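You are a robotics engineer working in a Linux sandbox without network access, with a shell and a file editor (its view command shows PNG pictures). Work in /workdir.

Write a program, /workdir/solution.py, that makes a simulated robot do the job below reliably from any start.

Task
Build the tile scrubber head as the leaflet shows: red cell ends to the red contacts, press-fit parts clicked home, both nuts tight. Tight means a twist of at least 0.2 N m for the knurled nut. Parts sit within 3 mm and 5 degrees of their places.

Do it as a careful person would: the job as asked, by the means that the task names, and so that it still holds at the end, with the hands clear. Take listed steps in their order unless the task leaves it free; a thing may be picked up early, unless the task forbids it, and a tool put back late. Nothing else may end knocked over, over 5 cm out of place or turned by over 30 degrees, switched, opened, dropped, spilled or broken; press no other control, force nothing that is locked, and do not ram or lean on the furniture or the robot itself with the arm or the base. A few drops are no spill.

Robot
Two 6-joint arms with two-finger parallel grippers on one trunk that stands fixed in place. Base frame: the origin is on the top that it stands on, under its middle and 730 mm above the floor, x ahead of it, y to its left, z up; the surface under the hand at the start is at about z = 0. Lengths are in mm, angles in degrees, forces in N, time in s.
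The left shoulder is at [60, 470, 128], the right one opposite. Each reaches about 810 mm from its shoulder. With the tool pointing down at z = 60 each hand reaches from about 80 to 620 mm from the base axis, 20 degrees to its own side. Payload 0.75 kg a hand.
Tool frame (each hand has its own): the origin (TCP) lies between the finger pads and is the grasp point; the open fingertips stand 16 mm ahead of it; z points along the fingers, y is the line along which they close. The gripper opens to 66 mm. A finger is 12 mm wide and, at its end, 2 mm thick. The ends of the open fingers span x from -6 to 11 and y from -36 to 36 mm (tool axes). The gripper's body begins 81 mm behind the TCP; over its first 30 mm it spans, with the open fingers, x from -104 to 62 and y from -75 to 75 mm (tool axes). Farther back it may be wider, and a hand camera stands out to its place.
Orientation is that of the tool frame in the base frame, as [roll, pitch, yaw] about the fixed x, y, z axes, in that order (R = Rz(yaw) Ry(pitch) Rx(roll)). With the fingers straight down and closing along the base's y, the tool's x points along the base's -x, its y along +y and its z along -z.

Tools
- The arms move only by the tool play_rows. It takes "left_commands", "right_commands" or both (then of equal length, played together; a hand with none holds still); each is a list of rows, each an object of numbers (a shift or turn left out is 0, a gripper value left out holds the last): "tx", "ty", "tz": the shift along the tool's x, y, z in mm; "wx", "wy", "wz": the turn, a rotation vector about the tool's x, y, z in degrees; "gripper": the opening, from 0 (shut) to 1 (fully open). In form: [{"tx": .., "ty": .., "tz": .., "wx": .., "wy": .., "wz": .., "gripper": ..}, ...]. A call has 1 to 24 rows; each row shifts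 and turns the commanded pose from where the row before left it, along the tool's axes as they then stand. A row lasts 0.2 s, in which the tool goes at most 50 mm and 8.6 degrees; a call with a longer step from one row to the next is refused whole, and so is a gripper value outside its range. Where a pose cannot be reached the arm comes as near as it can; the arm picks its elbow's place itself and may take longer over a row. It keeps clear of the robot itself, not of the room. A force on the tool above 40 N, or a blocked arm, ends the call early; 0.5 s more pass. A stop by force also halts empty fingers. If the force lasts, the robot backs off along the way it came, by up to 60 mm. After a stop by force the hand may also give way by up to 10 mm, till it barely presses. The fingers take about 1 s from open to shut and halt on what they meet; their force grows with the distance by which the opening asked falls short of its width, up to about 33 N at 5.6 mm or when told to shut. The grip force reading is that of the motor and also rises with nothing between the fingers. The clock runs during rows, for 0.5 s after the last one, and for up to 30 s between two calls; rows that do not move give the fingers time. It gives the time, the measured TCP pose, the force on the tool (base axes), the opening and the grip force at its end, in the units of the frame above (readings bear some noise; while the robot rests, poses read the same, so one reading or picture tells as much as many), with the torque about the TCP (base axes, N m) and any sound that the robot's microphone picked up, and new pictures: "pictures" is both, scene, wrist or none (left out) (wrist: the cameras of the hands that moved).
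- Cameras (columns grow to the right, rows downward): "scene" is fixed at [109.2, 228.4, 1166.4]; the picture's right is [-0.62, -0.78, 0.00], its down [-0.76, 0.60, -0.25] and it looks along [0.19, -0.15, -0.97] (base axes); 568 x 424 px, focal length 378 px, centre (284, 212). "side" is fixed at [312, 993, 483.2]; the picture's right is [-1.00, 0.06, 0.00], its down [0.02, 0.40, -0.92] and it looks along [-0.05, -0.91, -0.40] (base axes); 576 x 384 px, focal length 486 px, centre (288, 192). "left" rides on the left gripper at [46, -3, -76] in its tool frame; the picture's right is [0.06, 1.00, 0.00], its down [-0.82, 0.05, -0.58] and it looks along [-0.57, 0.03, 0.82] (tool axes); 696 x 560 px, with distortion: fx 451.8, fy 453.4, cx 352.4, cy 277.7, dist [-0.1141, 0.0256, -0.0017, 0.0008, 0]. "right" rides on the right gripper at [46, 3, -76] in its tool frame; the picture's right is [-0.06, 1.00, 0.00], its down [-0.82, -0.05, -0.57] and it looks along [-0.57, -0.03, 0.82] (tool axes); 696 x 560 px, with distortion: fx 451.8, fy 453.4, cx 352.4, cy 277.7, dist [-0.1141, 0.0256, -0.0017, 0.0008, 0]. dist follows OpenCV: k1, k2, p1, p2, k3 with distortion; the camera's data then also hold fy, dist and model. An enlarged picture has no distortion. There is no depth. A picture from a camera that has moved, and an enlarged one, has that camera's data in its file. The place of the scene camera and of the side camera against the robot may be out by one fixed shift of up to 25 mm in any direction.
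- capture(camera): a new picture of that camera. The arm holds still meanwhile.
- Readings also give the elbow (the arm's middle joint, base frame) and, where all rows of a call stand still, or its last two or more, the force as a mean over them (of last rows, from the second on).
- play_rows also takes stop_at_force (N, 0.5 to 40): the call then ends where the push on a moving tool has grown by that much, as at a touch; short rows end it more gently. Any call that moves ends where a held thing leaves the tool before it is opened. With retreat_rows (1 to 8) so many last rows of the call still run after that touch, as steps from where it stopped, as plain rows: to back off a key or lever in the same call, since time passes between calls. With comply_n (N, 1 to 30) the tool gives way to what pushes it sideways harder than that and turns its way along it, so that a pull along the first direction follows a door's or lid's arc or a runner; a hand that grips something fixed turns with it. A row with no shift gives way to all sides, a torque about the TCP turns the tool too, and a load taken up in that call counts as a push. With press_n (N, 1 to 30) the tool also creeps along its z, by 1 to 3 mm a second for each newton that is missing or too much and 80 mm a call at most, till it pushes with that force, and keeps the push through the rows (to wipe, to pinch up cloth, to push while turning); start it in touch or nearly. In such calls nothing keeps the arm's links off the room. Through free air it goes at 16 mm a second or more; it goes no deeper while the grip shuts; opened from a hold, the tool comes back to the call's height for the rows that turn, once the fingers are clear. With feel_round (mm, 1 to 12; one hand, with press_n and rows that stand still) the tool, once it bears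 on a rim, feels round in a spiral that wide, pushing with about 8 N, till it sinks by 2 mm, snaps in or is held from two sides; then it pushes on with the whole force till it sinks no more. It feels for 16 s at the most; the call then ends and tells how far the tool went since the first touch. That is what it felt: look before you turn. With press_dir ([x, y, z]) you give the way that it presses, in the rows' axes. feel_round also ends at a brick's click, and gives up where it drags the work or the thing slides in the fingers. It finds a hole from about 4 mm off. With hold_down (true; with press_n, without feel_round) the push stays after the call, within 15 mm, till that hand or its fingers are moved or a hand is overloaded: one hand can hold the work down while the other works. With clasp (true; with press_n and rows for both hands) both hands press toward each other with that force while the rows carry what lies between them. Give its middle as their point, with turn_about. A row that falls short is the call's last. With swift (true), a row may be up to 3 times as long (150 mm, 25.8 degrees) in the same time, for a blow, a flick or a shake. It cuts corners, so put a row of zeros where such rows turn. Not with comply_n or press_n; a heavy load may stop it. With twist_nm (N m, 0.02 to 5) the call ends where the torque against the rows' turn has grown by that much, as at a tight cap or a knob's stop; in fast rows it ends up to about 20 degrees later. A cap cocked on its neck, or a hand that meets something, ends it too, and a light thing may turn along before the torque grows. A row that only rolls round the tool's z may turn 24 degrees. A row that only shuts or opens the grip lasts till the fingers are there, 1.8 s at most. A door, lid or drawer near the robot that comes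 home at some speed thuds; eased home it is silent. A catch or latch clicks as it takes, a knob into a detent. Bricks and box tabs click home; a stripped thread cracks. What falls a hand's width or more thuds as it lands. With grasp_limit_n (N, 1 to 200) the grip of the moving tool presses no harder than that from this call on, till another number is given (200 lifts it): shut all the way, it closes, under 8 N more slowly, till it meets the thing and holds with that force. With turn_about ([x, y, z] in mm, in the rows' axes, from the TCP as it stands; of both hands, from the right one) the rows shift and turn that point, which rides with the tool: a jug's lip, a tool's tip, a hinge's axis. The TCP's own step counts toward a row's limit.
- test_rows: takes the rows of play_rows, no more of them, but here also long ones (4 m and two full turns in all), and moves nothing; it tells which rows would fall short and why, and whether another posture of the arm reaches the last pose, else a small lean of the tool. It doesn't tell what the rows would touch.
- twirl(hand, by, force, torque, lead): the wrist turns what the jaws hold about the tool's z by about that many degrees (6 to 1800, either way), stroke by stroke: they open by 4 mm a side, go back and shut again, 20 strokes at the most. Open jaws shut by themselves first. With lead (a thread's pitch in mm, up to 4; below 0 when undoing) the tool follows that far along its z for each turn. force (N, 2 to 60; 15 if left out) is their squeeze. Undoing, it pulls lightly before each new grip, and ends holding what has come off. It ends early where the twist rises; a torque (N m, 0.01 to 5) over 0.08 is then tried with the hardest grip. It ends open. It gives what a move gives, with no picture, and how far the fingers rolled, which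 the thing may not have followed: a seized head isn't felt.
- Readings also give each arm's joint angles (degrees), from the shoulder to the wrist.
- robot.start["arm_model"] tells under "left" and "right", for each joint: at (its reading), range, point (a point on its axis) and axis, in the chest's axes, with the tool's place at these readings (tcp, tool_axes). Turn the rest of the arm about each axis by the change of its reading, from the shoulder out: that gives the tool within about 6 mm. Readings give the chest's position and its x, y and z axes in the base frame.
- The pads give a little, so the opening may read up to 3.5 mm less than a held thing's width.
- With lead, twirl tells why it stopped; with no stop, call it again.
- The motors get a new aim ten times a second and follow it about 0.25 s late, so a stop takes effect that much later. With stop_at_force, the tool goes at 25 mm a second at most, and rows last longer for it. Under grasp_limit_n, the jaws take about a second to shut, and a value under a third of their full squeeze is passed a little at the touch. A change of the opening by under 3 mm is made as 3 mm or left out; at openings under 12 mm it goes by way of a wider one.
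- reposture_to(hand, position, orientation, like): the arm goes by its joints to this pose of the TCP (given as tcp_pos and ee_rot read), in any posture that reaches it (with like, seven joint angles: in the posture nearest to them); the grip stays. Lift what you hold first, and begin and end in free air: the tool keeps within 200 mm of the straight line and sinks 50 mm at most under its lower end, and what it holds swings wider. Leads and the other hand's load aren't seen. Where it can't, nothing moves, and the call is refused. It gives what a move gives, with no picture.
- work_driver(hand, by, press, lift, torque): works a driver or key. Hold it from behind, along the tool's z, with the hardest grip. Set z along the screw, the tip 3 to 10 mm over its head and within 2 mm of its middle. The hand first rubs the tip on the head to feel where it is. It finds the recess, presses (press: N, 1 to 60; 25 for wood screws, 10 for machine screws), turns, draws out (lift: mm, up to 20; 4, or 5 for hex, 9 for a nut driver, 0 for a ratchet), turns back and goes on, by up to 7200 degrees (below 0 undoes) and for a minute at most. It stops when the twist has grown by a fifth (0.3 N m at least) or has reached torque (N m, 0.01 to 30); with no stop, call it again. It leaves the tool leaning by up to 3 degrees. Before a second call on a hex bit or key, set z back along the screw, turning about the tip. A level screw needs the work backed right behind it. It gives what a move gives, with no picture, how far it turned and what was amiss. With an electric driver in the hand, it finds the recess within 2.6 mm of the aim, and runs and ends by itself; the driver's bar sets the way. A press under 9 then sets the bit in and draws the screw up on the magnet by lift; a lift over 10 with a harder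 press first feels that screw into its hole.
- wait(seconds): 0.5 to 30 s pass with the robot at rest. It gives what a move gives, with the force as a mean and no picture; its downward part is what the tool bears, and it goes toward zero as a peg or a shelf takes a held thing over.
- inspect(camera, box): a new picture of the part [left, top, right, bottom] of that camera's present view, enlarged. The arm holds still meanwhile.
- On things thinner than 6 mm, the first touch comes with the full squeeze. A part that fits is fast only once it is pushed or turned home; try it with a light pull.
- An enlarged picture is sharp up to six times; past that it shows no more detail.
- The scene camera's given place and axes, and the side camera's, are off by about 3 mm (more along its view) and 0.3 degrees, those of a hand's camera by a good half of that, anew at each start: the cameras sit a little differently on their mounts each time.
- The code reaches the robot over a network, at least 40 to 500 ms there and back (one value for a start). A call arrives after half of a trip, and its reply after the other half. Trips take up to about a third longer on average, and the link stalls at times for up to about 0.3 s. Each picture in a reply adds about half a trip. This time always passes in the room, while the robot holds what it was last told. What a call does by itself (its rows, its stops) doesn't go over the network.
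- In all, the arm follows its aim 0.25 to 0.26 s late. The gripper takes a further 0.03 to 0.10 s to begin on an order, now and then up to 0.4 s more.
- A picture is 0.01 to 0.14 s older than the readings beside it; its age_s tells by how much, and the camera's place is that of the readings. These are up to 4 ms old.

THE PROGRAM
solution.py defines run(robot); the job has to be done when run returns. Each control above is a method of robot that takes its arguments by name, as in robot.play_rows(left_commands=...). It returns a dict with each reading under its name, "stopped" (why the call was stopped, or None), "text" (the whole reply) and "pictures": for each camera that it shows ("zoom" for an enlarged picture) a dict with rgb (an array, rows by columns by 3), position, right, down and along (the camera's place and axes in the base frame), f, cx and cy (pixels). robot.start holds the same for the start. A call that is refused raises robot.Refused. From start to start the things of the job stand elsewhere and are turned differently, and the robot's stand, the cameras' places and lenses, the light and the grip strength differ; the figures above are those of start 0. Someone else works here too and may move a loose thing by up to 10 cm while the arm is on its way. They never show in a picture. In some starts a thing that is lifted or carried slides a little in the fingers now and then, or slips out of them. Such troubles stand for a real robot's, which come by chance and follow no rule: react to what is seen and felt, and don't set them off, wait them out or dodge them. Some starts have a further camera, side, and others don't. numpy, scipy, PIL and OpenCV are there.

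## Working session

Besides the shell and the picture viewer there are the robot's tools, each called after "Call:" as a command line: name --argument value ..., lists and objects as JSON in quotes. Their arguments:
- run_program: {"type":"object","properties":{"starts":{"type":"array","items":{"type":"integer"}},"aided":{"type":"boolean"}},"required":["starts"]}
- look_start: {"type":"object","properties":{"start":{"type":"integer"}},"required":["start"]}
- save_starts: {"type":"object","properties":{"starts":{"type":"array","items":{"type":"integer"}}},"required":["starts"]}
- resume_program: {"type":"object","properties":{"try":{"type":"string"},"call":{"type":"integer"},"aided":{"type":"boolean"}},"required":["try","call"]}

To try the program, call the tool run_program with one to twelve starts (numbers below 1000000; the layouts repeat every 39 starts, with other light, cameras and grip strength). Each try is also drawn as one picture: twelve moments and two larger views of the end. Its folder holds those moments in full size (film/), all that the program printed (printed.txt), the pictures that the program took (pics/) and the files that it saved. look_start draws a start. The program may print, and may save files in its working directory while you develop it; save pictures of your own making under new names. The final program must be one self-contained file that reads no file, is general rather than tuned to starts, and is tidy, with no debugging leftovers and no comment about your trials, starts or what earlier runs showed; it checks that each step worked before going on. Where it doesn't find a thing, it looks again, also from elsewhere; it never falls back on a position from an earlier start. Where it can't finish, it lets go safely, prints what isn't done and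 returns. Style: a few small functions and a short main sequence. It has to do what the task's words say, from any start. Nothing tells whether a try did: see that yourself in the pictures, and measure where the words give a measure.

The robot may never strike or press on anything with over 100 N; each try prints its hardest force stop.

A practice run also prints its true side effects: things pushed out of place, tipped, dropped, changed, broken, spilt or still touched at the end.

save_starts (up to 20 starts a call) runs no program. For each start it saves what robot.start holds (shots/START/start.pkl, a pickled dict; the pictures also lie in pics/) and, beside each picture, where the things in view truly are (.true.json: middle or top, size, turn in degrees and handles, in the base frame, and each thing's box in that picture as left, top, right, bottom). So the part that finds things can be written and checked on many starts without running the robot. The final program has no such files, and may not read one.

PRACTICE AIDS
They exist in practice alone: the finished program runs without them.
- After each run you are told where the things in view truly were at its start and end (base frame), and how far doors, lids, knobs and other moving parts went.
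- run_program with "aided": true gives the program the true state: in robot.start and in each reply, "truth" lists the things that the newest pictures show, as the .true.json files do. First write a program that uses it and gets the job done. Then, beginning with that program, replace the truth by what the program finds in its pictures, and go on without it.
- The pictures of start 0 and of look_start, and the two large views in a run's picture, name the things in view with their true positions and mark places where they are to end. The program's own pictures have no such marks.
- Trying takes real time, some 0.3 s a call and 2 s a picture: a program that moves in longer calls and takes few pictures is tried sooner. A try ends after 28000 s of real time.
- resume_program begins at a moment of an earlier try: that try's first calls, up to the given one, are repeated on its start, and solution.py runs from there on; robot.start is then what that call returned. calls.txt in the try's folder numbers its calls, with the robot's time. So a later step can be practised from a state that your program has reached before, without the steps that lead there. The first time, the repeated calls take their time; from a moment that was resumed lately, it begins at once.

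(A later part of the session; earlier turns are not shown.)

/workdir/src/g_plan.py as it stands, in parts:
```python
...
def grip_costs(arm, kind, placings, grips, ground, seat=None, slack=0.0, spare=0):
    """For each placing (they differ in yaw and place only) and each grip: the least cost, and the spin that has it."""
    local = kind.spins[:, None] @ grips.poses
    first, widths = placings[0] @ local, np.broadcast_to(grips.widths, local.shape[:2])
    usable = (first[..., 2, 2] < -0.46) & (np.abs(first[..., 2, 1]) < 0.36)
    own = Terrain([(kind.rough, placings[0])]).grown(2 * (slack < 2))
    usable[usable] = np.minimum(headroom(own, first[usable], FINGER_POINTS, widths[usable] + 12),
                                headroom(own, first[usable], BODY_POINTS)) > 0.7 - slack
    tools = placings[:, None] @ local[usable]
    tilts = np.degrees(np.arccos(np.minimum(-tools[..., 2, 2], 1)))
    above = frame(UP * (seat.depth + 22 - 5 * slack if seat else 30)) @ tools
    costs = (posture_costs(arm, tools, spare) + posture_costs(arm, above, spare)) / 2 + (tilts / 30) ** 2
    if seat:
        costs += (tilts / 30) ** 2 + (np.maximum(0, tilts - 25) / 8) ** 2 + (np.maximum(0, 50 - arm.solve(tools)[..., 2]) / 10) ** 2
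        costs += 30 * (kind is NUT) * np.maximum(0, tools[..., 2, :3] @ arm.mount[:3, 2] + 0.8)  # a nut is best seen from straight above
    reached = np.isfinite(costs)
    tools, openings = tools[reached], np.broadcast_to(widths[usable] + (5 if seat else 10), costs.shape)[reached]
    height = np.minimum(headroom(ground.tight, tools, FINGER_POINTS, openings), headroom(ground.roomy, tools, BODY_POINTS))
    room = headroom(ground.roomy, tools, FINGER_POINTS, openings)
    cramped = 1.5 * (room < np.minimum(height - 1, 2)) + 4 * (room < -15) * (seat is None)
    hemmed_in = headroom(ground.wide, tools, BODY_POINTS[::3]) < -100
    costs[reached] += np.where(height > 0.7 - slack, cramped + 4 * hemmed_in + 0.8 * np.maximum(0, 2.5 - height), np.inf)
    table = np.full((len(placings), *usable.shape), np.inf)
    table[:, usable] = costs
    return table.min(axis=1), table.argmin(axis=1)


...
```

```bash
cd /workdir; sed -i 's/4 \* (room < -15) \* (seat is None)/8 * (room < -15) * (seat is None)/' src/g_plan.py; grep -n "room < -15" src/g_plan.py; cat dev/mcl.py | head -50; cat src/i_work.py
```

```text
75:    cramped = 1.5 * (room < np.minimum(height - 1, 2)) + 8 * (room < -15) * (seat is None)
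"""planner Monte Carlo on the real layouts: mcl.py first last [reps]"""
exec(open('/workdir/dev/mc.py').read().split("if sys.argv[0].endswith")[0])
def layouts():
    out={}
    for d in sorted(glob.glob('/workdir/runs/*_start*')):
        s=int(d.split('start')[1])
        if not os.path.exists(d+'/log.pkl') or int(d.split('/')[-1][:3])<12: continue
        out[s%39]=d
    return out
import os
if sys.argv[0].endswith('mcl.py'):
  Ls=layouts();print('missing',[k for k in range(39) if k not in Ls])
  for k in range(int(sys.argv[1]),int(sys.argv[2])+1):
    if k not in Ls: continue
    L=pickle.load(open(Ls[k]+'/log.pkl','rb'));sc=[s for s in L['scenes'] if 'loose' in s][0];origin=L['events'][0]['origin'];t=time.time()
    for rep in range(int(sys.argv[3]) if len(sys.argv)>3 else 1):
        rng=np.random.default_rng(k+100*rep+int(os.environ.get('SEED',0)));b=bench_for(origin,0,rng);b.loose=[Part(KINDS[n],p.copy()) for n,p in sc['loose']];out=[]
        for i,seat in enumerate(b.seats):
            c=[p for p in b.loose if p.kind is seat.kind]
            if not c: out.append('%d:none'%i);seat.part=Part(seat.kind,seat.pose);continue
            part=min(c,key=lambda p:norm(p.middle-seat.pose[:3,3]));p0=part.middle
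            log=trial(b,seat,part,rng,{});ok='SEAT' in log[-1];tilt=max(float(re.match(r'[lr](\d+)',l).group(1)) if re.match(r'[lr](\d+)',l) else 0 for l in log)
            if not ok or len(log)>2 or 'NOPL' in str(log) or tilt>45 or 'vv' in sys.argv: out.append('\n    %s %d %s %s %s'%('' if ok else 'FAIL',i,seat.kind.name,p0.round(),' '.join(log)[:200]))
            b.loose.remove(part);seat.part=Part(seat.kind,seat.pose)
        print(k,Ls[k].split('/')[-1],len(sc['loose']),'%.0fs'%(time.time()-t),' '.join(out),flush=True)
# ---------------------------------------------------------------- taking a part

def turned_spread(rotation, shift, angle):
    """Covariance for standard deviations that are given along turned axes."""
    axes = np.kron(np.eye(2), rotation[:3, :3])
    return axes @ variance(shift, angle) @ axes.T


def standing_off(arm, tool, ground):
    """A pose from which the hand's camera overlooks the place of a grip."""
    tools = np.array([shifted(tool, up * UP - back * tool[:3, 2]) for up, back in ((25, 45), (50, 15), (10, 45), (42, 0), (30, 0), (16, 20))])
    sights = unit(np.array([apply(inv(each @ arm.mount) @ tool, TIP * UP) for each in tools]))
    costs = posture_costs(arm, tools).clip(0, 50) + np.arange(len(tools)) + 60 * (headroom(ground.roomy, tools, BODY_POINTS) < 6)
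    return tools[np.argmin(costs + 300 * np.maximum(0, 0.91 - sights[:, 2]))]


def approach(bench, part, route):
    """Brings a hand over a loose part and measures it; gives the arm, the grip's pose and its width."""
    cost, arm, tool, width = route.pick(part.pose)
    for loyalty in (3, 100):
        planned = np.isfinite(cost)
        if planned:
            bench.use(arm)
            ground = bench.grounds()[arm]
            arm.travel(ground.roomy, arm.solve(standing_off(arm, tool, ground)), OPEN)
        else:
            arm = bench.overlook(part.middle, 190)
        if not bench.sight(arm, part, thorough=True):
            bench.phantoms.append(part)
            bench.loose.remove(part)
            raise Setback("the part is not where it was seen")
        cost, arm, tool, width = route.pick(part.pose, (arm, tool), loyalty)
        if planned and arm is bench.busy and np.isfinite(cost):
            return arm, tool, width
    raise Setback("no hand can take the part where it lies")


def housing_moved(bench, arm):
    """Whether the hand's picture fails to show the housing in its nest."""
    tool, known = arm.tool(), (arm.errors, arm.spread)
    moved = not bench.register(arm, bench.hand_view(arm)) or norm(gap(tool, arm.tool())[:3]) > 5
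    arm.errors, arm.spread = known
    return moved


def lift(bench, arm):
    """Lifts the part in the hand. It is left where it was if it does not come, or if it is a press fit and brings the housing along."""
    kind, low = arm.load.kind, arm.tool()
    wedged = any(norm(apply(low @ arm.hold - seat.pose, kind.middle)) < 11 for seat in bench.seats if seat.clicks and seat.kind is kind)
    try:
        arm.let_go(None, 24)
    finally:
        rise = (arm.tool() - low)[2, 3]
        if arm.load and (rise < 7 or wedged and housing_moved(bench, arm)):
            arm.dip(max(rise, 0), 0)
            arm.let_go(arm.width + 7, 25)
            raise Setback("the part is stuck")


def squared(kind, hold):
    """A part's pose in the tool after the pads have turned it square to them."""
    across, pinch = hold[1, :3], frame((PAD, 0, TIP - 5))
    square = unit(across * (np.abs(across) == np.abs(across).max() if kind.boxy else (1, 1, 0)))
    return pinch @ frame(rotation=turn(np.degrees(np.cross(hold[:3, :3] @ square, (0, 1, 0))))) @ inv(pinch) @ hold


def pick(bench, part, route):
    """Takes a loose part; gives the arm that holds it."""
    arm, tool, width = approach(bench, part, route)
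    route.seat.past_grips.append(tool)
    before, opening = part.pose, min(width + 22, OPEN)
    rise = np.clip(apply(before, part.kind.corners)[:, 2].max() + 3 - apply(tool, (PAD, 0, TIP))[2], 9, 24)
    rise = np.clip(4 - headroom(route.grounds[arm].roomy, tool, FINGER_POINTS, opening), rise, 45)
    arm.travel(bench.grounds()[arm].roomy, arm.solve(shifted(tool, rise * UP)), opening)
    if not bench.sight(arm, part, thorough=False):
        raise Setback("the part has moved")
    tool = matched(part.kind, part.pose, before) @ inv(before) @ tool
    arm.set_fingers(width + 10)
    arm.settle(shifted(tool, rise * UP), (3.5, 3, 20))
    arm.follow(arm.line(tool, 8))
    arm.settle(tool, (2.2, 2.2, 1.7))
    arm.set_fingers(0)
    if not width - 4.5 < arm.width < width + 7:
        raise Setback("the fingers missed the part")
    hold, meant = (squared(part.kind, inv(pose) @ part.pose) for pose in (arm.tool(), tool))
    arm.load, arm.source, arm.hold = part, arm.tool(), shifted(hold, (0, meant[1, 3] - hold[1, 3], 0))
    bench.loose.remove(part)
    lift(bench, arm)
    check_way_round(arm, bench.hand_view(arm))
    if part.kind in (FUSE, MODULE) and arm.width > width + 0.3:
        put_back(bench, arm)
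        raise Setback("the part sat askew in the fingers")
    return arm


def clearer(fit, other):
    """Whether a fit is clearly more like the picture than another."""
    return fit.evidence > 1.2 * max(other.evidence, 0) + 4


def check_hold(arm, view, doubt, screens=()):
    """Measures how the part sits in the fingers; doubt is about how far (mm) it may have slid. It swings most readily about the pinch."""
    kind, tool = arm.load.kind, arm.tool()
    view.screens = arm.fingers() + list(screens)
    pose, pinch = tool @ arm.hold, tool @ frame((PAD, 0, TIP - 6))
    swung = np.array([pinch @ frame(rotation=ry(angle)) @ inv(pinch) @ pose for angle in sorted(range(-48, 49, 6), key=abs)])
    swing = gap(pose, swung[1]) / 2
    spread = turned_spread(tool, (1, 0.4, 1), (1, 1.5, 1.5)) + np.outer(swing, swing)
    starts = [shifted(pose, aside * view.pose[:3, 1]) for aside in (0, -1.1, 1.1, -2.2, 2.2) if abs(aside) < 1.6 * doubt]
    fit = max((polish(view, kind, start, np.linalg.inv(spread * doubt ** 2)) for start in starts),
              key=lambda fit: fit.evidence - 0.5 * norm(gap(pose, fit.pose)[:3]))
    if fit.score < 0.5 or kind.radius < 40:
        wider = search(view, kind, view.likeness(kind.colours), swung, 8.0, np.linalg.inv(turned_spread(tool, (3, 1, 3), (2, 6, 4))), 5)
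        wider.evidence -= 6 * abs(apply(wider.pose - pose, kind.middle) @ tool[:3, 1])
        fit = wider if clearer(wider, fit) else fit
    if fit.score > 0.3:
        arm.hold = inv(tool) @ matched(kind, fit.pose, pose)
    return fit


def check_way_round(arm, view):
    """Measures the hold on a part just taken, and turns it end for end if that is clearly more like the picture."""
    kind, fit = arm.load.kind, check_hold(arm, view, 1.5)
    if len(kind.rests) > 1:
        other = polish(view, kind, kind.flipped(arm.tool() @ arm.hold, arm.width), firmness(1, 2))
        if clearer(other, fit):
            arm.hold = inv(arm.tool()) @ other.pose


def set_down(bench, arm, placing):
    """Lays the part in the hand down at this pose."""
    part = arm.load
    arm.travel(bench.grounds()[arm].roomy, arm.solve(shifted(placing, 12 * UP) @ inv(arm.hold)))
    check_hold(arm, bench.hand_view(arm), 0.7)
    arm.follow(arm.line(shifted(placing, -2 * UP) @ inv(arm.hold), 3), push=3, free=False)
    part.pose = placing
    bench.loose.append(part)
    arm.let_go(arm.width + 14, 20)


def put_back(bench, arm):
    """Lays the part in the hand down where it was taken, however it has slid since."""
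    placing, corners = arm.source @ arm.hold, arm.load.kind.corners
    overhang = apply(arm.load.pose, corners)[:, 2].min() - apply(placing, corners)[:, 2].min()
    set_down(bench, arm, shifted(placing, max(overhang, 0) * UP))


def free_spots(bench, part):
    """Places for the part on the table before the board, with room round them and not too near the trunk."""
    size, others = part.kind.radius, [other for other in bench.loose if other is not part]
    spots = np.array(box([min(-212, -170 - size)], range(-240, 241, 15), [TABLE]))
    room = np.min([norm(spots - other.middle) - other.kind.radius for other in others] + [np.full(len(spots), 999)], axis=0)
    wanted = np.outer((-1, 1), max(60, 1.45 * size) + np.array([0, 100])).reshape(-1, 1) - bench.origin[1]
    return spots[np.unique(np.argmin(500 * (room < size + 20) + 1.5 * np.maximum(0, 90 - room) + np.abs(spots[:, 1] - wanted), axis=1))]


# ---------------------------------------------------------------- seating a part

def measure(bench, arm, placing):
    """How far the part in the hand is from a placing in the assembly, from fresh pictures. The plate blinds the hand's camera."""
    view, kind = bench.hand_view(arm), arm.load.kind
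    if kind is not PLATE:
        bench.register(arm, view)
    check_hold(arm, view, 0.7, [(bench.assembly(), np.eye(4), -0.3)])
    if kind is PLATE:
        bench.watch(arm)
    pose = arm.tool() @ arm.hold
    if norm(gap(pose, matched(kind, placing, pose))[3:]) > 11:
        raise Setback("the part has swung in the fingers")
    return apply(pose - placing, kind.middle)


def line_up(bench, arm, seat, mouth):
    """Holds the part so that a dip of the arm brings it into the mouth of its seat; gives its height over the mouth."""
    kind, foot = seat.kind, frame(seat.kind.middle * (seat.kind is CELL))
    arm.travel(bench.grounds()[arm].roomy, arm.raised(arm.solve(mouth @ inv(arm.hold)), 12))
    for attempt in range(8):
        height = measure(bench, arm, mouth)[2]
        landing = arm.tool(arm.raised(arm.joints, -height)) @ arm.hold
        miss = gap(landing @ foot, matched(kind, mouth, landing) @ foot)
        askew = math.radians(0.45 * kind.radius * abs(miss[5]) + min(0.4 * kind.radius, 14) * norm(miss[3:5]))
        if norm(miss[:2]) + askew < seat.play + 0.15 * attempt and -1.5 < height < 14:
            return height
        hover = arm.tool(arm.raised(arm.solve(mouth @ inv(arm.hold)), 5))
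        arm.stroke(hover, (arm.hold @ foot)[:3, 3], min(1.3, 40 / kind.radius), look=True)
    raise Setback("the part does not come to rest over its seat")


def wiggle(arm, placing, radius, push):
    """Leads the part round a small circle about a nearby placing while the arm pushes down."""
    goal = placing @ inv(arm.hold)
    circuit = [shifted(goal, radius * np.array([math.cos(angle), math.sin(angle), 0])) for angle in np.arange(9) * math.pi / 3]
    arm.follow(arm.solve(np.array([*circuit, goal])), push=push, free=False, look=True)


def entered(arm, seat, miss):
    """Whether a part that is this far from the mouth of its seat has found its way in. A press fit stops soon after."""
    if seat.clicks and seat.kind is not MOTOR:
        return arm.clicked or miss[2] < -1.5 or norm(miss[:2]) < seat.play
    return miss[2] < -3 and (norm(miss[:2]) < 1.3 or miss[2] < max(2 - seat.depth, -7.5))


def enter(bench, arm, seat, placing):
    """Brings the part in the hand into the mouth of its seat; gives how far it is from the seat."""
    mouth, way = shifted(placing, seat.depth * UP), min(seat.depth, 8)
    for radius in (1.2, 1.8, 2.4):
        arm.dip(line_up(bench, arm, seat, mouth) + way, 2)
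        first = miss = measure(bench, arm, mouth)
        if not entered(arm, seat, miss):
            wiggle(arm, shifted(mouth, -way * UP), radius, 2)
            miss = measure(bench, arm, mouth)
        if entered(arm, seat, miss) or miss[2] < min(first[2] - 1.2, -3.5):
            return miss + seat.depth * UP
        arm.let_go(None, 12)
    raise Setback("the part does not go into its seat")


def slide_home(bench, arm, seat, placing, miss):
    """Slides the part down its seat as far as a light push takes it. Of a cell, the higher end counts."""
    lying, enough = seat.kind is CELL, seat.slack - 1
    height_of = lambda miss: miss[2] + lying * seat.kind.radius * abs((arm.tool() @ arm.hold)[2, 2])
    height = height_of(miss)
    for _ in range(math.ceil(height / 10) + 1):
        if height > enough and not arm.clicked:
            goal = shifted(placing, max(height - 12, -1) * UP)
            arm.follow(arm.line(goal @ inv(arm.hold), 4), push=4, free=False, look=True)
            last, height = height, height_of(measure(bench, arm, placing))
            if height > max(last - 2, enough) and not arm.clicked:
                wiggle(arm, goal, 1.2, 6)
                height = height_of(measure(bench, arm, placing))
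    if height > seat.slack:
        raise Setback("the part does not go down its seat")


def seen_at(bench, arm, seat, heights):
    """The part that the hand's picture shows at about one of these heights over its seat; None if it shows what the part would hide."""
    view, kind, rest, place = bench.hand_view(arm), seat.kind, bench.assembly(seat.part), np.eye(4)
    poses, shown = [shifted(seat.pose, height * UP) for height in heights], []
    view.screens += [(kind.rough, pose, 2.0) for pose in (poses[0], poses[-1])]
    bench.register(arm, view, seat.part)
    view.screens = [*arm.fingers(), (rest, place, -0.3)]
    across, stiffness = unit(np.cross(UP, seat.pose[:3, 3] - view.pose[:3, 3])), firmness((0.6, 0.6, 1.5), (2, 2, 1))
    reaches = np.maximum(view.scale_at(seat.pose[:3, 3]) * np.array([1.5, 1]), 2.5)
    starts = [shifted(pose, aside * across) for pose in poses for aside in (-1.4, 0, 1.4)]
    fits = sorted((refine(view, kind.rough, start, start, stiffness, reaches) for start in starts), key=lambda fit: -fit.evidence)
    fit = max((polish(view, kind, fit.pose, stiffness) for fit in fits[:3]), key=lambda fit: fit.evidence)
    for screens in ([], [(kind.rough, fit.pose, 0)]):
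        view.screens = arm.fingers() + screens
        shown.append(max(refine(view, rest, place, place, firmness(0.3, 0.1), (2,)).evidence, 0))
    return Part(kind, matched(kind, fit.pose, seat.pose)) if fit.score > 0.35 and fit.evidence > shown[0] - shown[1] else None


def confirm(bench, arm, seat):
    """Looks whether a part sits in the seat, as deep as a light push takes it; one that is stuck on the way counts as loose."""
    part = seen_at(bench, arm, seat, np.arange(-THREAD * (seat.kind is NUT), seat.depth + 2, 2))
    if part:
        miss = gap(seat.pose, part.pose)
        bench.loose = [other for other in bench.loose if norm(other.middle - part.middle) > 12]
        if miss[2] < seat.slack and norm(miss[3:]) < 4.5:
            seat.part = part if seat.clicks or seat.kind is NUT else Part(seat.kind, seat.pose)
        else:
            bench.loose.append(part)


def insert(bench, arm, seat, placing):
    """Brings the part in the hand to its seat, presses it if the fingers have room to, lets go and checks that it stays there."""
    part, seat.tried = arm.load, True
    bench.sounds.clear()
    try:
        slide_home(bench, arm, seat, placing, enter(bench, arm, seat, placing))
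        if seat.clicks and seat.kind is not MOTOR:
            arm.press(9, 15, 21, 27, 33, 39)
            miss = np.zeros(3) if arm.clicked else measure(bench, arm, placing)
            if norm(miss[:2]) > 3.5 or miss[2] < -2.5:
                raise Setback("the part has skidded off its seat")
    except Setback:
        if not arm.clicked:
            raise
    if arm.clicked:
        part.pose, seat.part = seat.pose, part
    else:
        part.pose = arm.tool() @ arm.hold
        bench.loose.append(part)
    arm.let_go(arm.width + 7, 25)
    if not seat.part:
        confirm(bench, arm, seat)
    if not seat.part:
        raise Setback("the part did not stay in its seat")


def bring(bench, seat):
    """Takes a part of the seat's kind, sets it down and takes it anew till it is held the right way, and seats it."""
    arm = bench.busy if bench.busy and bench.busy.load else None
    if not arm:
        bench.find(seat.kind)
    part = arm.load if arm else min((part for part in bench.loose if part.kind is seat.kind), key=lambda part: norm(part.middle - seat.pose[:3, 3]))
    route, seat.tried = Route(seat, bench.grounds(part), free_spots(bench, part)), seat.tried or part.in_housing
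    for _ in range(6):
        arm = arm if arm and arm.load else pick(bench, part, route)
        placing, final = route.place(arm)
        if final:
            return insert(bench, arm, seat, placing)
        set_down(bench, arm, placing)
    raise Setback("the part could not be turned the right way up")


def upright(arm, tip, bend):
    """The most upright pose with the fingertips at this point in which the elbow is bent by at least so many degrees."""
    leaning = lambda tilt: frame(tip, heading_to(arm, tip) @ ry(180 - tilt)) @ frame(-TIP * UP)
    return leaning(np.interp(bend, arm.solve(np.array([*map(leaning, range(40))]))[:, 2], range(40)))


def tamp(bench, seat):
    """Pushes a press fit home with the fingertips; on the motor they straddle the shaft. After two failures it is to be fitted anew."""
    shaft = 11 * (seat.kind is MOTOR)
    top = np.r_[seat.part.middle[:2], apply(seat.part.pose, seat.kind.corners)[:, 2].max() - shaft]
    arm = max(bench.arms, key=lambda arm: tilt_of(upright(arm, top, 50)) + 8 * (arm is bench.busy))
    over = shifted(upright(arm, top, 50) @ frame((-6, 0, 0)), 7 * UP)
    bench.use(arm)
    arm.travel(bench.grounds()[arm].roomy, arm.raised(arm.solve(over), 12), shaft)
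    bench.register(arm, bench.hand_view(arm))
    arm.settle(over, (1.8, 1.8, 4))
    arm.dip(apply(arm.tool() - over, TIP * UP)[2] + 9, 2, look=False)
    arm.press(9, 15, 21, 27, 33, 39, 45, 22, 33, 40, 47)
    arm.press(20, 20, 20, steady=True)
    arm.press(24, 70)
    arm.let_go(None, 24)
    if not arm.clicked:
        bench.loose.append(seat.part)
        seat.part, seat.tried, seat.tamps = None, seat.tamps % 2 == 0, seat.tamps + 1
        raise Setback("the part does not click home")
    seat.part.pose = seat.pose


# ---------------------------------------------------------------- screwing a nut down

TURN, PITCH, ASTRIDE = 180, 1.0, 43  # degrees of one stroke; millimetres for each full turn; opening between strokes


def nut_height(seat):
    """How high the nut was over the plate when last seen."""
    return (seat.part.pose - seat.pose)[2, 3] + THREAD


def home_in(bench, arm, nut):
    """Learns where the arm truly is from a nut on its stud, for the bare plate round it tells little."""
    view = bench.hand_view(arm)
    fit = search(view, NUT, view.likeness(NUT.colours), nut.pose[None], 15, firmness((6, 6, 1), 1), 3)
    if fit.score > 0.5:
        arm.spread = arm.spread + np.diag(JOLT ** 2)
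        arm.learn(fit, matched(NUT, nut.pose, fit.pose), variance((0.3, 0.3, 1), 10))


def sight_nut(bench, arm, seat):
    """Measures the nut anew; False if it is not to be seen. It can go missing only till it has caught the thread."""
    heights = np.arange(-1, nut_height(seat) + 2.5, 1.5) - THREAD
    part = seen_at(bench, arm, seat, heights)
    if not part:
        if nut_height(seat) > THREAD - 2.5:
            seat.part = None
            raise Setback("the nut is not on its stud")
        home_in(bench, arm, seat.part)
        part = seen_at(bench, arm, seat, heights)
    if part:
        seat.part.pose = frame(part.pose[:3, 3])
    return part is not None


def astride(arm, seat):
    """The pose from which the fingers round the nut begin a stroke."""
    over = upright(arm, apply(seat.part.pose, 9.1 * UP), 45)
    return over @ frame((5.6 + 0.4 * nut_height(seat)) * UP, rz(-TURN / 2)) @ frame((-3, 0, 0))


def wring(arm):
    """Turns the nut in short steps with the full grip, till it resists; gives the angle and the greatest twist (N m)."""
    arm.roll(0, 0, grasp_limit_n=FULL_GRIP)
    twists, turned = [0.0], 0
    while arm.width > 22 and turned < TURN - 10 and max(twists) < 0.38 and np.sum(np.greater(twists, 0.2)) < 5:
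        step = 20 if twists[-1] < 0.15 else 7
        arm.roll(step)
        twists, turned = [*twists, arm.twist], turned + step
    return turned, max(twists)


def tighten(bench, arm, seat):
    """Runs the nut down in quick, light strokes, and then wrings it till it resists a fresh grip at once."""
    to_go = min(nut_height(seat), THREAD)
    for _ in range(30):
        start = astride(arm, seat)
        arm.settle(start, (2.8, 2.8, 8))
        for limit in (1.5, 4):
            height = apply(arm.tool() - start, TIP * UP)[2]
            if height > limit:
                arm.dip(height, 0, look=False)
        if to_go > 1:
            arm.roll(TURN, 0, grasp_limit_n=12)
        turned, twist = (TURN, 0) if to_go > 1 else wring(arm)
        if arm.width < 22:
            raise Setback("the fingers slipped off the nut")
        if twist > 0.3 and turned < 65:
            return
        arm.roll(-turned, ASTRIDE, look=True)
        sight_nut(bench, arm, seat)
        to_go = min(to_go - PITCH * turned / 360, nut_height(seat))
    raise Setback("the nut does not get tight")


def screw_down(bench, seat):
    """Screws the nut tight and looks whether it is down on the plate."""
    arm = max(bench.arms, key=lambda arm: tilt_of(astride(arm, seat)) + 2 * (arm is bench.busy))
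    bench.use(arm)
    arm.travel(bench.grounds()[arm].roomy, arm.raised(arm.solve(astride(arm, seat)), 15), ASTRIDE)
    sight_nut(bench, arm, seat)
    tighten(bench, arm, seat)
    arm.let_go(ASTRIDE, 25)
    if not sight_nut(bench, arm, seat) or nut_height(seat) > 1.5:
        raise Setback("the nut is not seen to sit on the plate")
    seat.part.pose = shifted(seat.pose, -THREAD * UP)
```

```bash
cd /workdir; cat src/f_arm.py
```

```text
# ---------------------------------------------------------------- the arms

OPEN, TIP, PAD = 66.0, 15.6, 3.3  # widest opening; the fingertips' place along the tool's z, and their middle along its x
FULL_GRIP = 200
PARK = np.array([99.0, -17, 106, 0, 91, -90])
LOWEST, HIGHEST = np.array([[-60, -45, 25, -100, 25, -155], [140, 66, 150, 100, 122, 155]])
LAGS = np.array([[-0.2, -2.5, -0.75, -0.2, -0.27, -0.22], [0.2, -0.25, 0.05, 0.2, 0.27, 0.22]])  # aim less joint, falling and rising
TRUST = np.array([0.25, 0.5, 0.15, 0.25, 0.25, 0.25])  # share of a joint's miss that is put down to its lag
STROKE = np.array([0.25, 0.7, 1.0, 0.5, 0.5, 0.5])  # degrees of travel after which it trails evenly
FOLDING = np.array([0, -0.5, 1, 0, -0.5, 0])  # the joint motion that draws the tool in toward the shoulder
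SPRING = np.array([6.0, 5.4, 5.0, 1.5, 1.0, 0.5])  # N m for each degree
LASTING = np.array([1, 1, 1, 3, 3, 3, 15, 15, 4.0])  # spread of the errors in the joints' zeros and the stand's place
PASSING = np.array([0.1, 0.15, 0.15, 0.25, 0.25, 0.25])  # spread of the joint errors that change with the posture
JOLT = np.r_[0.4, np.zeros(5), 3, 3, np.zeros(7)]  # how much of either is added when the work may have been pushed aside
FINGER_SECTIONS = np.array([(TIP, -1.7, 8.5, 1.2), (-42, -13, 21, 21), (-45, -20, 27, 23), (-52, -24, 29, 24), (-76, -20, 20, 24)])


class Setback(Exception):
    """A step went wrong in a way that a fresh try may mend."""


def finger_shape(side):
    shape, sections = Shape(), [box((x0, x1), (0, side * thick), [z]) for z, x0, x1, thick in FINGER_SECTIONS]
    return shape.solid(sections[0] + sections[1]).solid(sum(sections[1:], []))


def fingertips(width):
    """The outline of both fingertips as the hand's camera sees it."""
    shape = Shape(1.0).solid(box((0, 1), (0, 1), (-101, -100)))
    for side in (-1, 1):
        near, far = (8.54, side * width / 2, TIP), (-1.66, side * width / 2, TIP)
        shape.line(near, far, weight=2).line(far, (-7.7, far[1], -20)).line(near, (16.33, near[1] + side * 13.2, -20))
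    return shape


def lattice(spacing, *spans):
    """Points on the surface of a box."""
    points = np.array(box(*(np.linspace(low, high, math.ceil((high - low) / spacing) + 1) for low, high in spans)))
    return points[(np.isclose(points, points.min(axis=0)) | np.isclose(points, points.max(axis=0))).any(axis=1)]


def finger_points():
    """Points round both shut fingers."""
    rims = []
    for z in (TIP, 12, 8, 4, 0, -5, -10, -16, -22, -28, -35, -45, -52, -64):
        x0, x1, thick = (np.interp(-z, -FINGER_SECTIONS[:, 0], column) for column in FINGER_SECTIONS.T[1:])
        rim = lattice(5 if z > -25 else 9, (x0, x1), (0.01, thick))
        rims += [np.c_[rim * (1, side), np.full(len(rim), z)] for side in (-1, 1)]
    return np.vstack(rims).astype(np.float32)


FINGERS, FINGER_POINTS = [finger_shape(-1), finger_shape(1)], finger_points()
BODY_POINTS = np.vstack([lattice(14, (-33, 33), (-76, 76), (-102, -74)), lattice(14, (38, 62), (-22, 22), (-96, -73)),
                         lattice(21, (-120, -60), (-37, 37), (-138, -93)),
                         *(circle(38, z, (0, 0), 10) for z in range(-240, -110, 25))]).astype(np.float32)


def headroom(terrain, tools, points, opening=0.0):
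    """The least height over the terrain of points that ride with the tool; the opening spreads them along its y."""
    tools = tools.astype(np.float32)
    spread = np.sign(points[:, 1]) * np.asarray(opening, np.float32)[..., None] / 2
    return terrain.clearance(points @ tools[..., :3, :3].swapaxes(-1, -2) + tools[..., None, :3, 3]
                             + spread[..., None] * tools[..., None, :3, 1])


def burden(joints):
    """How the arm's reach scales each joint's lag."""
    reach = math.sin(math.radians(joints[1] + 11)) + math.sin(math.radians(joints[1] + joints[2]))
    return np.array([1, 0.25 + 0.42 * reach, 1, 1, 1, 1])


def aloft(joints, swing, lift):
    """These joint angles, with the arm swung away from the trunk and lifted by up to so many degrees."""
    return joints - np.r_[np.clip(joints[0] - 60, 0, swing), np.clip(joints[1] - PARK[1], 0, lift), np.zeros(4)]


def row_between(start, end):
    local = inv(start) @ end
    return dict(zip(("tx", "ty", "tz", "wx", "wy", "wz"), np.r_[local[:3, 3], turn_of(local)].round(5).tolist()))


def eased(count):
    return (1 - np.cos(np.linspace(0, math.pi, count + 1)[1:, None])) / 2


class Arm:
    """One arm: where its tool truly is, as pictures have shown, and how to aim its soft joints."""

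    def __init__(self, robot, hand, sounds):
        self.robot, self.hand, self.side, self.sounds = robot, hand, SIDE[hand], sounds
        self.origin = np.zeros(3)
        self.errors, self.spread = np.zeros(15), np.diag(np.r_[LASTING, PASSING] ** 2)
        self.joints = inverse(hand, self.read_pose(robot.start))
        self.aim, self.lags = self.joints, LAGS.copy()
        self.load = self.hold = self.source = None
        self.astray = True
        self.take(robot.start)
        self.mount = self.true_mount(robot.start["pictures"][hand])

    def read_pose(self, reply):
        return frame(reply[f"{self.hand}_tcp_pos"], Rotation.from_euler("xyz", reply[f"{self.hand}_ee_rot"], degrees=True).as_matrix())

    def take(self, reply):
        joints = inverse(self.hand, self.read_pose(reply))
        kept = np.r_[np.ones(9), np.full(6, 0.9 * math.exp(-norm(joints - self.joints) / 20))]
        self.errors = self.errors * kept
        self.spread = self.spread * np.outer(kept, kept) + np.diag((1 - kept ** 2) * np.r_[LASTING, PASSING] ** 2)
        self.reply, self.joints, self.width = reply, joints, reply[f"{self.hand}_gripper_width"]
        self.sounds.extend(re.findall("snap|pop", str(reply.get("heard"))))

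    @property
    def clicked(self):
        """Whether something has clicked home, and not come out again, since the sounds were last cleared."""
        return self.sounds[-1:] == ["snap"]

    @property
    def twist(self):
        """The torque (N m) with which the tool is turning a thing about its z."""
        return -self.tool()[:3, 2] @ self.reply[f"{self.hand}_moment"]

    def true_mount(self, picture):
        """The camera's pose in the tool's frame, set right by the fingertips in its picture."""
        view, tips = View(picture, inv(self.read_pose(self.reply)) @ camera_pose(picture)), fingertips(self.width)
        starts = [frame(view.pose[:3, :3] @ [*shift / view.scale_at(UP * TIP), depth])
                  for _, shift in best_shifts(view, tips, np.eye(4), 30, 2, 4) for depth in (-3, 0, 3)]
        fit = max((refine(view, tips, start, np.eye(4), firmness(1.7, 0.15), (8, 6, 4, 3, 2)) for start in starts), key=lambda f: f.score)
        return inv(fit.pose) @ view.pose if fit.score > 0.5 else view.pose

    # -- where the tool is

    def tool(self, joints=None):
        """The tool's true pose in the world at these joint readings, or at the present ones."""
        joints = (self.joints if joints is None else joints) + self.errors[:6] + self.errors[9:]
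        return shifted(forward(self.hand, joints)[0], self.errors[6:9] - self.origin)

    def solve(self, poses):
        """The joint readings at which the tool truly has these poses."""
        return inverse(self.hand, frame(self.origin - self.errors[6:9]) @ poses) - self.errors[:6] - self.errors[9:]

    def levers(self, point):
        """How each of the errors moves a point that rides with the tool."""
        joints = jacobian(self.hand, self.joints + self.errors[:6], point + self.origin - self.errors[6:9])
        return np.hstack([joints, np.eye(6, 3), joints])

    def doubt(self, pose):
        """Covariance of where a thing that truly has this pose appears to the hand's camera."""
        levers = self.levers(pose[:3, 3])
        return levers @ self.spread @ levers.T

    def learn(self, fit, pose, spread):
        """Takes in a fit of a thing whose pose is known to within spread; gives the thing's likeliest pose."""
        levers, total = self.levers(pose[:3, 3]), self.doubt(pose) + spread
        pose = nudged(pose, spread @ np.linalg.solve(total, gap(pose, fit.pose)))
        gain, seen = self.spread @ levers.T @ np.linalg.inv(self.doubt(pose)), inv(self.tool()) @ fit.pose
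        for _ in range(3):
            self.errors = self.errors + gain @ gap(self.tool() @ seen, pose)
        shrink = np.linalg.solve(fit.information @ total + np.eye(6), fit.information)
        self.spread = self.spread - self.spread @ levers.T @ shrink @ levers @ self.spread
        return pose

    def fingers(self):
        """The fingers, as screens for a view."""
        return [(shape, self.tool() @ frame((0, side * self.width / 2, 0)), 1.2) for shape, side in zip(FINGERS, (-1, 1))]

    # -- moving

    def play(self, aims, opening=None, at=0, look=False, **options):
        """Sends the aim through these joint angles, setting the opening at one of them; with look, it ends in a picture."""
        rows, pose = [], forward(self.hand, self.aim)[0]
        for number, aim in enumerate([*aims, *aims[-1:] * look]):
            start, step = pose, gap(pose, forward(self.hand, aim)[0])
            count = int(max(norm(step[:3]) / 49, norm(step[3:]) / 8.4)) + 1
            for index in range(count):
                last, pose = pose, nudged(start, step * (index + 1) / count)
                rows.append(row_between(last, pose))
            if opening is not None and number == at:
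                rows[-count]["gripper"] = float(np.clip(opening / OPEN, 0, 1))
        for first in range(0, len(rows), 24):
            self.send(rows[first:first + 24], look and first + 24 >= len(rows), **options)
        self.aim = aims[-1]

    def send(self, rows, look, **options):
        """Plays rows. After a stop the aim is known only roughly, and the arm counts as astray."""
        self.take(self.robot.play_rows(**{f"{self.hand}_commands": rows}, pictures="wrist" if look else "none", **options))
        stop = self.reply["stopped"] or ""
        if stop:
            self.aim, self.astray = self.joints, True
        if self.load and (self.width < 2.5 or "left the tool" in stop):
            self.load, stop = None, "the part slipped out of the fingers"
        if stop:
            raise Setback(stop)

    def reposture(self, joints):
        """Goes to these joint angles through free air, and so sets the aim afresh."""
        pose = forward(self.hand, joints)[0]
        self.take(self.robot.reposture_to(hand=self.hand, position=pose[:3, 3].tolist(), like=np.insert(joints, 2, 0).tolist(),
                                          orientation=Rotation.from_matrix(pose[:3, :3]).as_euler("xyz", degrees=True).tolist()))
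        self.aim, self.astray = joints, False

    def lag(self, joints, way):
        """How far the aim has to lead joints that turn these ways (1, -1, or 0 at rest) against friction and weight."""
        return (self.lags[0] * (1 - way) + self.lags[1] * (1 + way)) / 2 * burden(joints)

    def lead(self, path, lead, push=0.0):
        """The aims that draw the joints along a path, from the lead that they have, with a downward push (N); and the last ways."""
        aims, last, way = [], self.joints, np.zeros(6)
        bearing = -math.degrees(1e-3) * self.levers(apply(self.tool(), (0, 0, TIP)))[2, :6] / SPRING
        for joints in path:
            way = np.where(np.abs(joints - last) > 0.01, np.sign(joints - last), way)
            wanted = self.lag(joints, way) + push * bearing
            if np.abs(wanted - lead).max() > 0.9:
                aims.append(last + lead + 0.8 * (wanted - lead))
            aims.append(joints + wanted)
            last, lead = joints, wanted
        return aims, way

    def follow(self, path, opening=None, push=0.0, free=True, look=False):
        """Leads the joints along a path. In free air, where they end tells of their lags, and how the aim has drifted in reach."""
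        aims, way = self.lead(path, self.aim - self.joints, push)
        self.play(aims, opening, look=look)
        if free and not self.astray and (self.tool() - self.tool(path[-1]))[2, 3] < 10:
            miss = path[-1] - self.joints
            drift = np.interp(self.joints[2], (40, 75), (0.35, 0.05)) * FOLDING * (miss.clip(-1.5, 1.5) @ FOLDING) / (FOLDING @ FOLDING)
            trailing = np.array([way < 0, way > 0]) * TRUST * np.clip(miss - drift, -1, 1) / burden(self.joints)
            self.aim, self.lags = self.aim - drift, LAGS + np.clip(0.96 * (self.lags - LAGS) + trailing, -0.7, 0.7)

    def line(self, goal, stride):
        """The joint path of a straight move of the tool, with at most stride millimetres a row."""
        start = self.tool()
        step = gap(start, goal)
        shares = eased(max(2, math.ceil(1.5 * max(norm(step[:3]) / stride, norm(step[3:]) / 7))))
        return self.solve(np.array([nudged(start, step * share) for share in shares]))

    def stroke(self, goal, point=(0, 0, TIP), lean=1.3, look=False):
        """Brings a point of the tool down on its place in a nearby pose. The elbow moves in jerks: it stays if the tool may lean so far."""
        end, weights = self.solve(goal), np.array([20, 20, 20, 1, 1, 1])[:, None]
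        levers = jacobian(self.hand, end + self.errors[:6], apply(goal, point) + self.origin - self.errors[6:9])
        others = np.linalg.lstsq(np.delete(weights * levers, 2, axis=1), -(weights * levers)[:, 2], rcond=None)[0]
        sparing = np.insert(others, 2, 1) * (self.joints - end)[2]
        if norm(levers[3:] @ sparing) < lean:
            end = end + sparing
        change = end - self.joints
        stroke = np.sign(change) * STROKE * (np.abs(change) > 0.12 * STROKE)
        stroke[1] = STROKE[1]
        end = np.where(stroke == 0, self.joints, end)
        way_there = np.linspace(self.joints, end - stroke, math.ceil(np.abs(change).max() / 2) + 1)[1:]
        self.follow([*way_there, end - 0.6 * stroke, end - 0.2 * stroke, end], look=look)

    def settle(self, goal, within, look=False):
        """Makes up to three strokes, till the fingertips are that near (along x, y, z) to where a nearby pose has them."""
        for _ in range(3):
            if norm(apply(goal - self.tool(), (0, 0, TIP)) / within) > 1:
                self.stroke(goal, look=look)

    def raised(self, joints, height):
        """These joint angles, with the tool that much higher by a turn of the shoulder alone."""
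        return joints + np.eye(6)[1] * height / jacobian(self.hand, joints, forward(self.hand, joints)[0][:3, 3])[2, 1]

    def rising(self, joints, height):
        """The joint path of a lift: straight up, or by the shoulder alone where the arm would stretch too far."""
        heights = height * eased(max(2, math.ceil(height / 6)))
        path = self.solve(np.array([shifted(self.tool(joints), rise * UP) for rise in heights]))
        return path if path[-1, 2] > 32 else self.raised(joints, heights)

    def dip(self, depth, push, look=True):
        """Lowers the tool by the shoulder alone, with a push (N) on top."""
        self.follow(np.linspace(self.joints, self.raised(self.joints, -depth), math.ceil(abs(depth) / 2) + 2)[1:], push=push, free=False, look=look)

    def press(self, *pushes, steady=False):
        """Pushes down with one force (N) after the other till something clicks; steady, each grows slowly.

        With empty fingers a stop ends only that push. With a load it ends them all, and so does a skid.
        """
        load, start = self.load, self.tool()
        for push in pushes:
            if self.clicked or load and norm(apply(self.tool() - start, TIP * UP)[:2]) > 4:
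                return
            try:
                self.dip(1, push, look=False)
                if steady and not self.clicked:
                    self.send([{"tz": 0.0}] * 15, False, press_n=30, press_dir=(-self.tool()[2, :3]).tolist())
                    self.aim, self.astray = self.joints, True
            except Setback:
                if self.load is not load:
                    raise
                if load:
                    return

    def let_go(self, opening, rise):
        """Takes all push off the joints, opens the fingers that far, lifts the hand and looks."""
        rest = self.lag(self.joints, 0)
        lift, _ = self.lead(self.rising(self.joints, rise), rest)
        self.load = None if opening is not None else self.load
        self.play([(self.aim + self.joints + rest) / 2, self.joints + rest, self.joints + rest, *lift], opening, at=2, look=True, grasp_limit_n=FULL_GRIP)

    def set_fingers(self, opening):
        self.play([self.aim], opening)

    def roll(self, angle, opening=None, look=False, **options):
        """Rolls the tool about its z; if the fingers are to be set first, the push is taken off the shoulder for that."""
        count, rows = math.ceil(abs(angle) / 24), []
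        if opening is not None:
            rest = np.where(np.arange(6) == 1, self.joints + self.lag(self.joints, 0), self.aim)
            rows, self.aim = [row_between(forward(self.hand, self.aim)[0], forward(self.hand, rest)[0]), {"gripper": opening / OPEN}], rest
        self.aim = self.aim + np.eye(6)[5] * self.side * angle
        self.send(rows + [{"wz": angle / count} for _ in range(count)] + [{"wz": 0.0}] * look, look, **options)

    def picture(self):
        """The hand's picture from the last move, or else a new one."""
        if self.hand not in (self.reply.get("pictures") or {}):
            self.send([{"tz": 0.0}], True)
        return self.reply["pictures"][self.hand]

    def margin(self, terrain, tools, opening):
        """The least height over the terrain of the hand and its load, at each of these tool poses."""
        heights = [headroom(terrain, tools, FINGER_POINTS, opening), headroom(terrain, tools, BODY_POINTS)]
        if self.load:
            heights.append(headroom(terrain, tools, apply(self.hold, self.load.kind.skin).astype(np.float32)))
        return np.min(heights, axis=0)

    def way_up(self, terrain, joints, opening):
        """Joint path from a pose straight up till the hand and its load are in the clear."""
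        rise = min(6 - float(self.margin(terrain, self.tool(joints), opening)), 120)
        return [joints, *self.rising(joints, rise)] if rise > 0 else [joints]

    def travel(self, terrain, goal, opening=None, look=True):
        """Goes up, over and down to these joint angles, well clear of the terrain."""
        width = max(self.width, opening or 0)
        up, down = self.way_up(terrain, self.joints, self.width), self.way_up(terrain, goal, width)[::-1]
        options = []
        for swing, lift in itertools.product((0, 8, 18, 32), (0, 3, 6, 10, 15, 21, 28, 36)):
            corners = [up[-1], aloft(up[-1], swing, lift), aloft(down[0], swing, lift), down[0]]
            path = self.paced(corners, 0.3)
            tools = np.array([self.tool(joints) for joints in path])
            room = np.minimum(self.margin(terrain, tools, width), self.margin(BLANKET, tools, width)).clip(-80)
            wanted = [room[end] + 0.3 * norm(tools[:, :3, 3] - tools[end, :3, 3]) + 0.3 * norm(path - path[end]) for end in (0, -1)]
            options.append(((np.minimum(np.minimum(*wanted), 22) - room).max(), corners))
            if options[-1][0] < 1.5:
                break
        shortfall, over = min(options, key=lambda option: option[0])
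        if shortfall > 20:
            raise Setback("there is no clear way for the arm")
        rise, fall = (list(self.paced(leg, 0.3)) if len(leg) > 1 else [] for leg in (up, down))
        if rise and opening is not None:
            self.follow(rise, free=False)
        self.follow([*rise * (opening is None), *self.paced(over, 0.97), *fall, goal], opening, look=look)

    def paced(self, corners, pace):
        """The rows of a joint path, at that share of the top speed, with an eased start and end."""
        dense = np.vstack([corners[0], *(np.linspace(a, b, int(norm(b - a) / 6) + 2)[1:] for a, b in zip(corners, corners[1:]))])
        tools = [forward(self.hand, joints)[0] for joints in dense]
        steps = np.array([gap(a, b) for a, b in zip(tools, tools[1:])])
        rows = np.r_[0, np.cumsum(np.maximum(norm(steps[:, :3]) / 45, norm(steps[:, 3:]) / 8.2) / pace + 1e-6)]
        speeds = np.minimum(np.arange(1, math.ceil(rows[-1]) + 3) / 2.5, 1)
        times = np.cumsum(np.minimum(speeds, speeds[::-1]))
        return np.column_stack([np.interp(times * rows[-1] / times[-1], rows, column) for column in dense.T])


BLANKET = Terrain([])
BLANKET.heights[:] = 40.0
```

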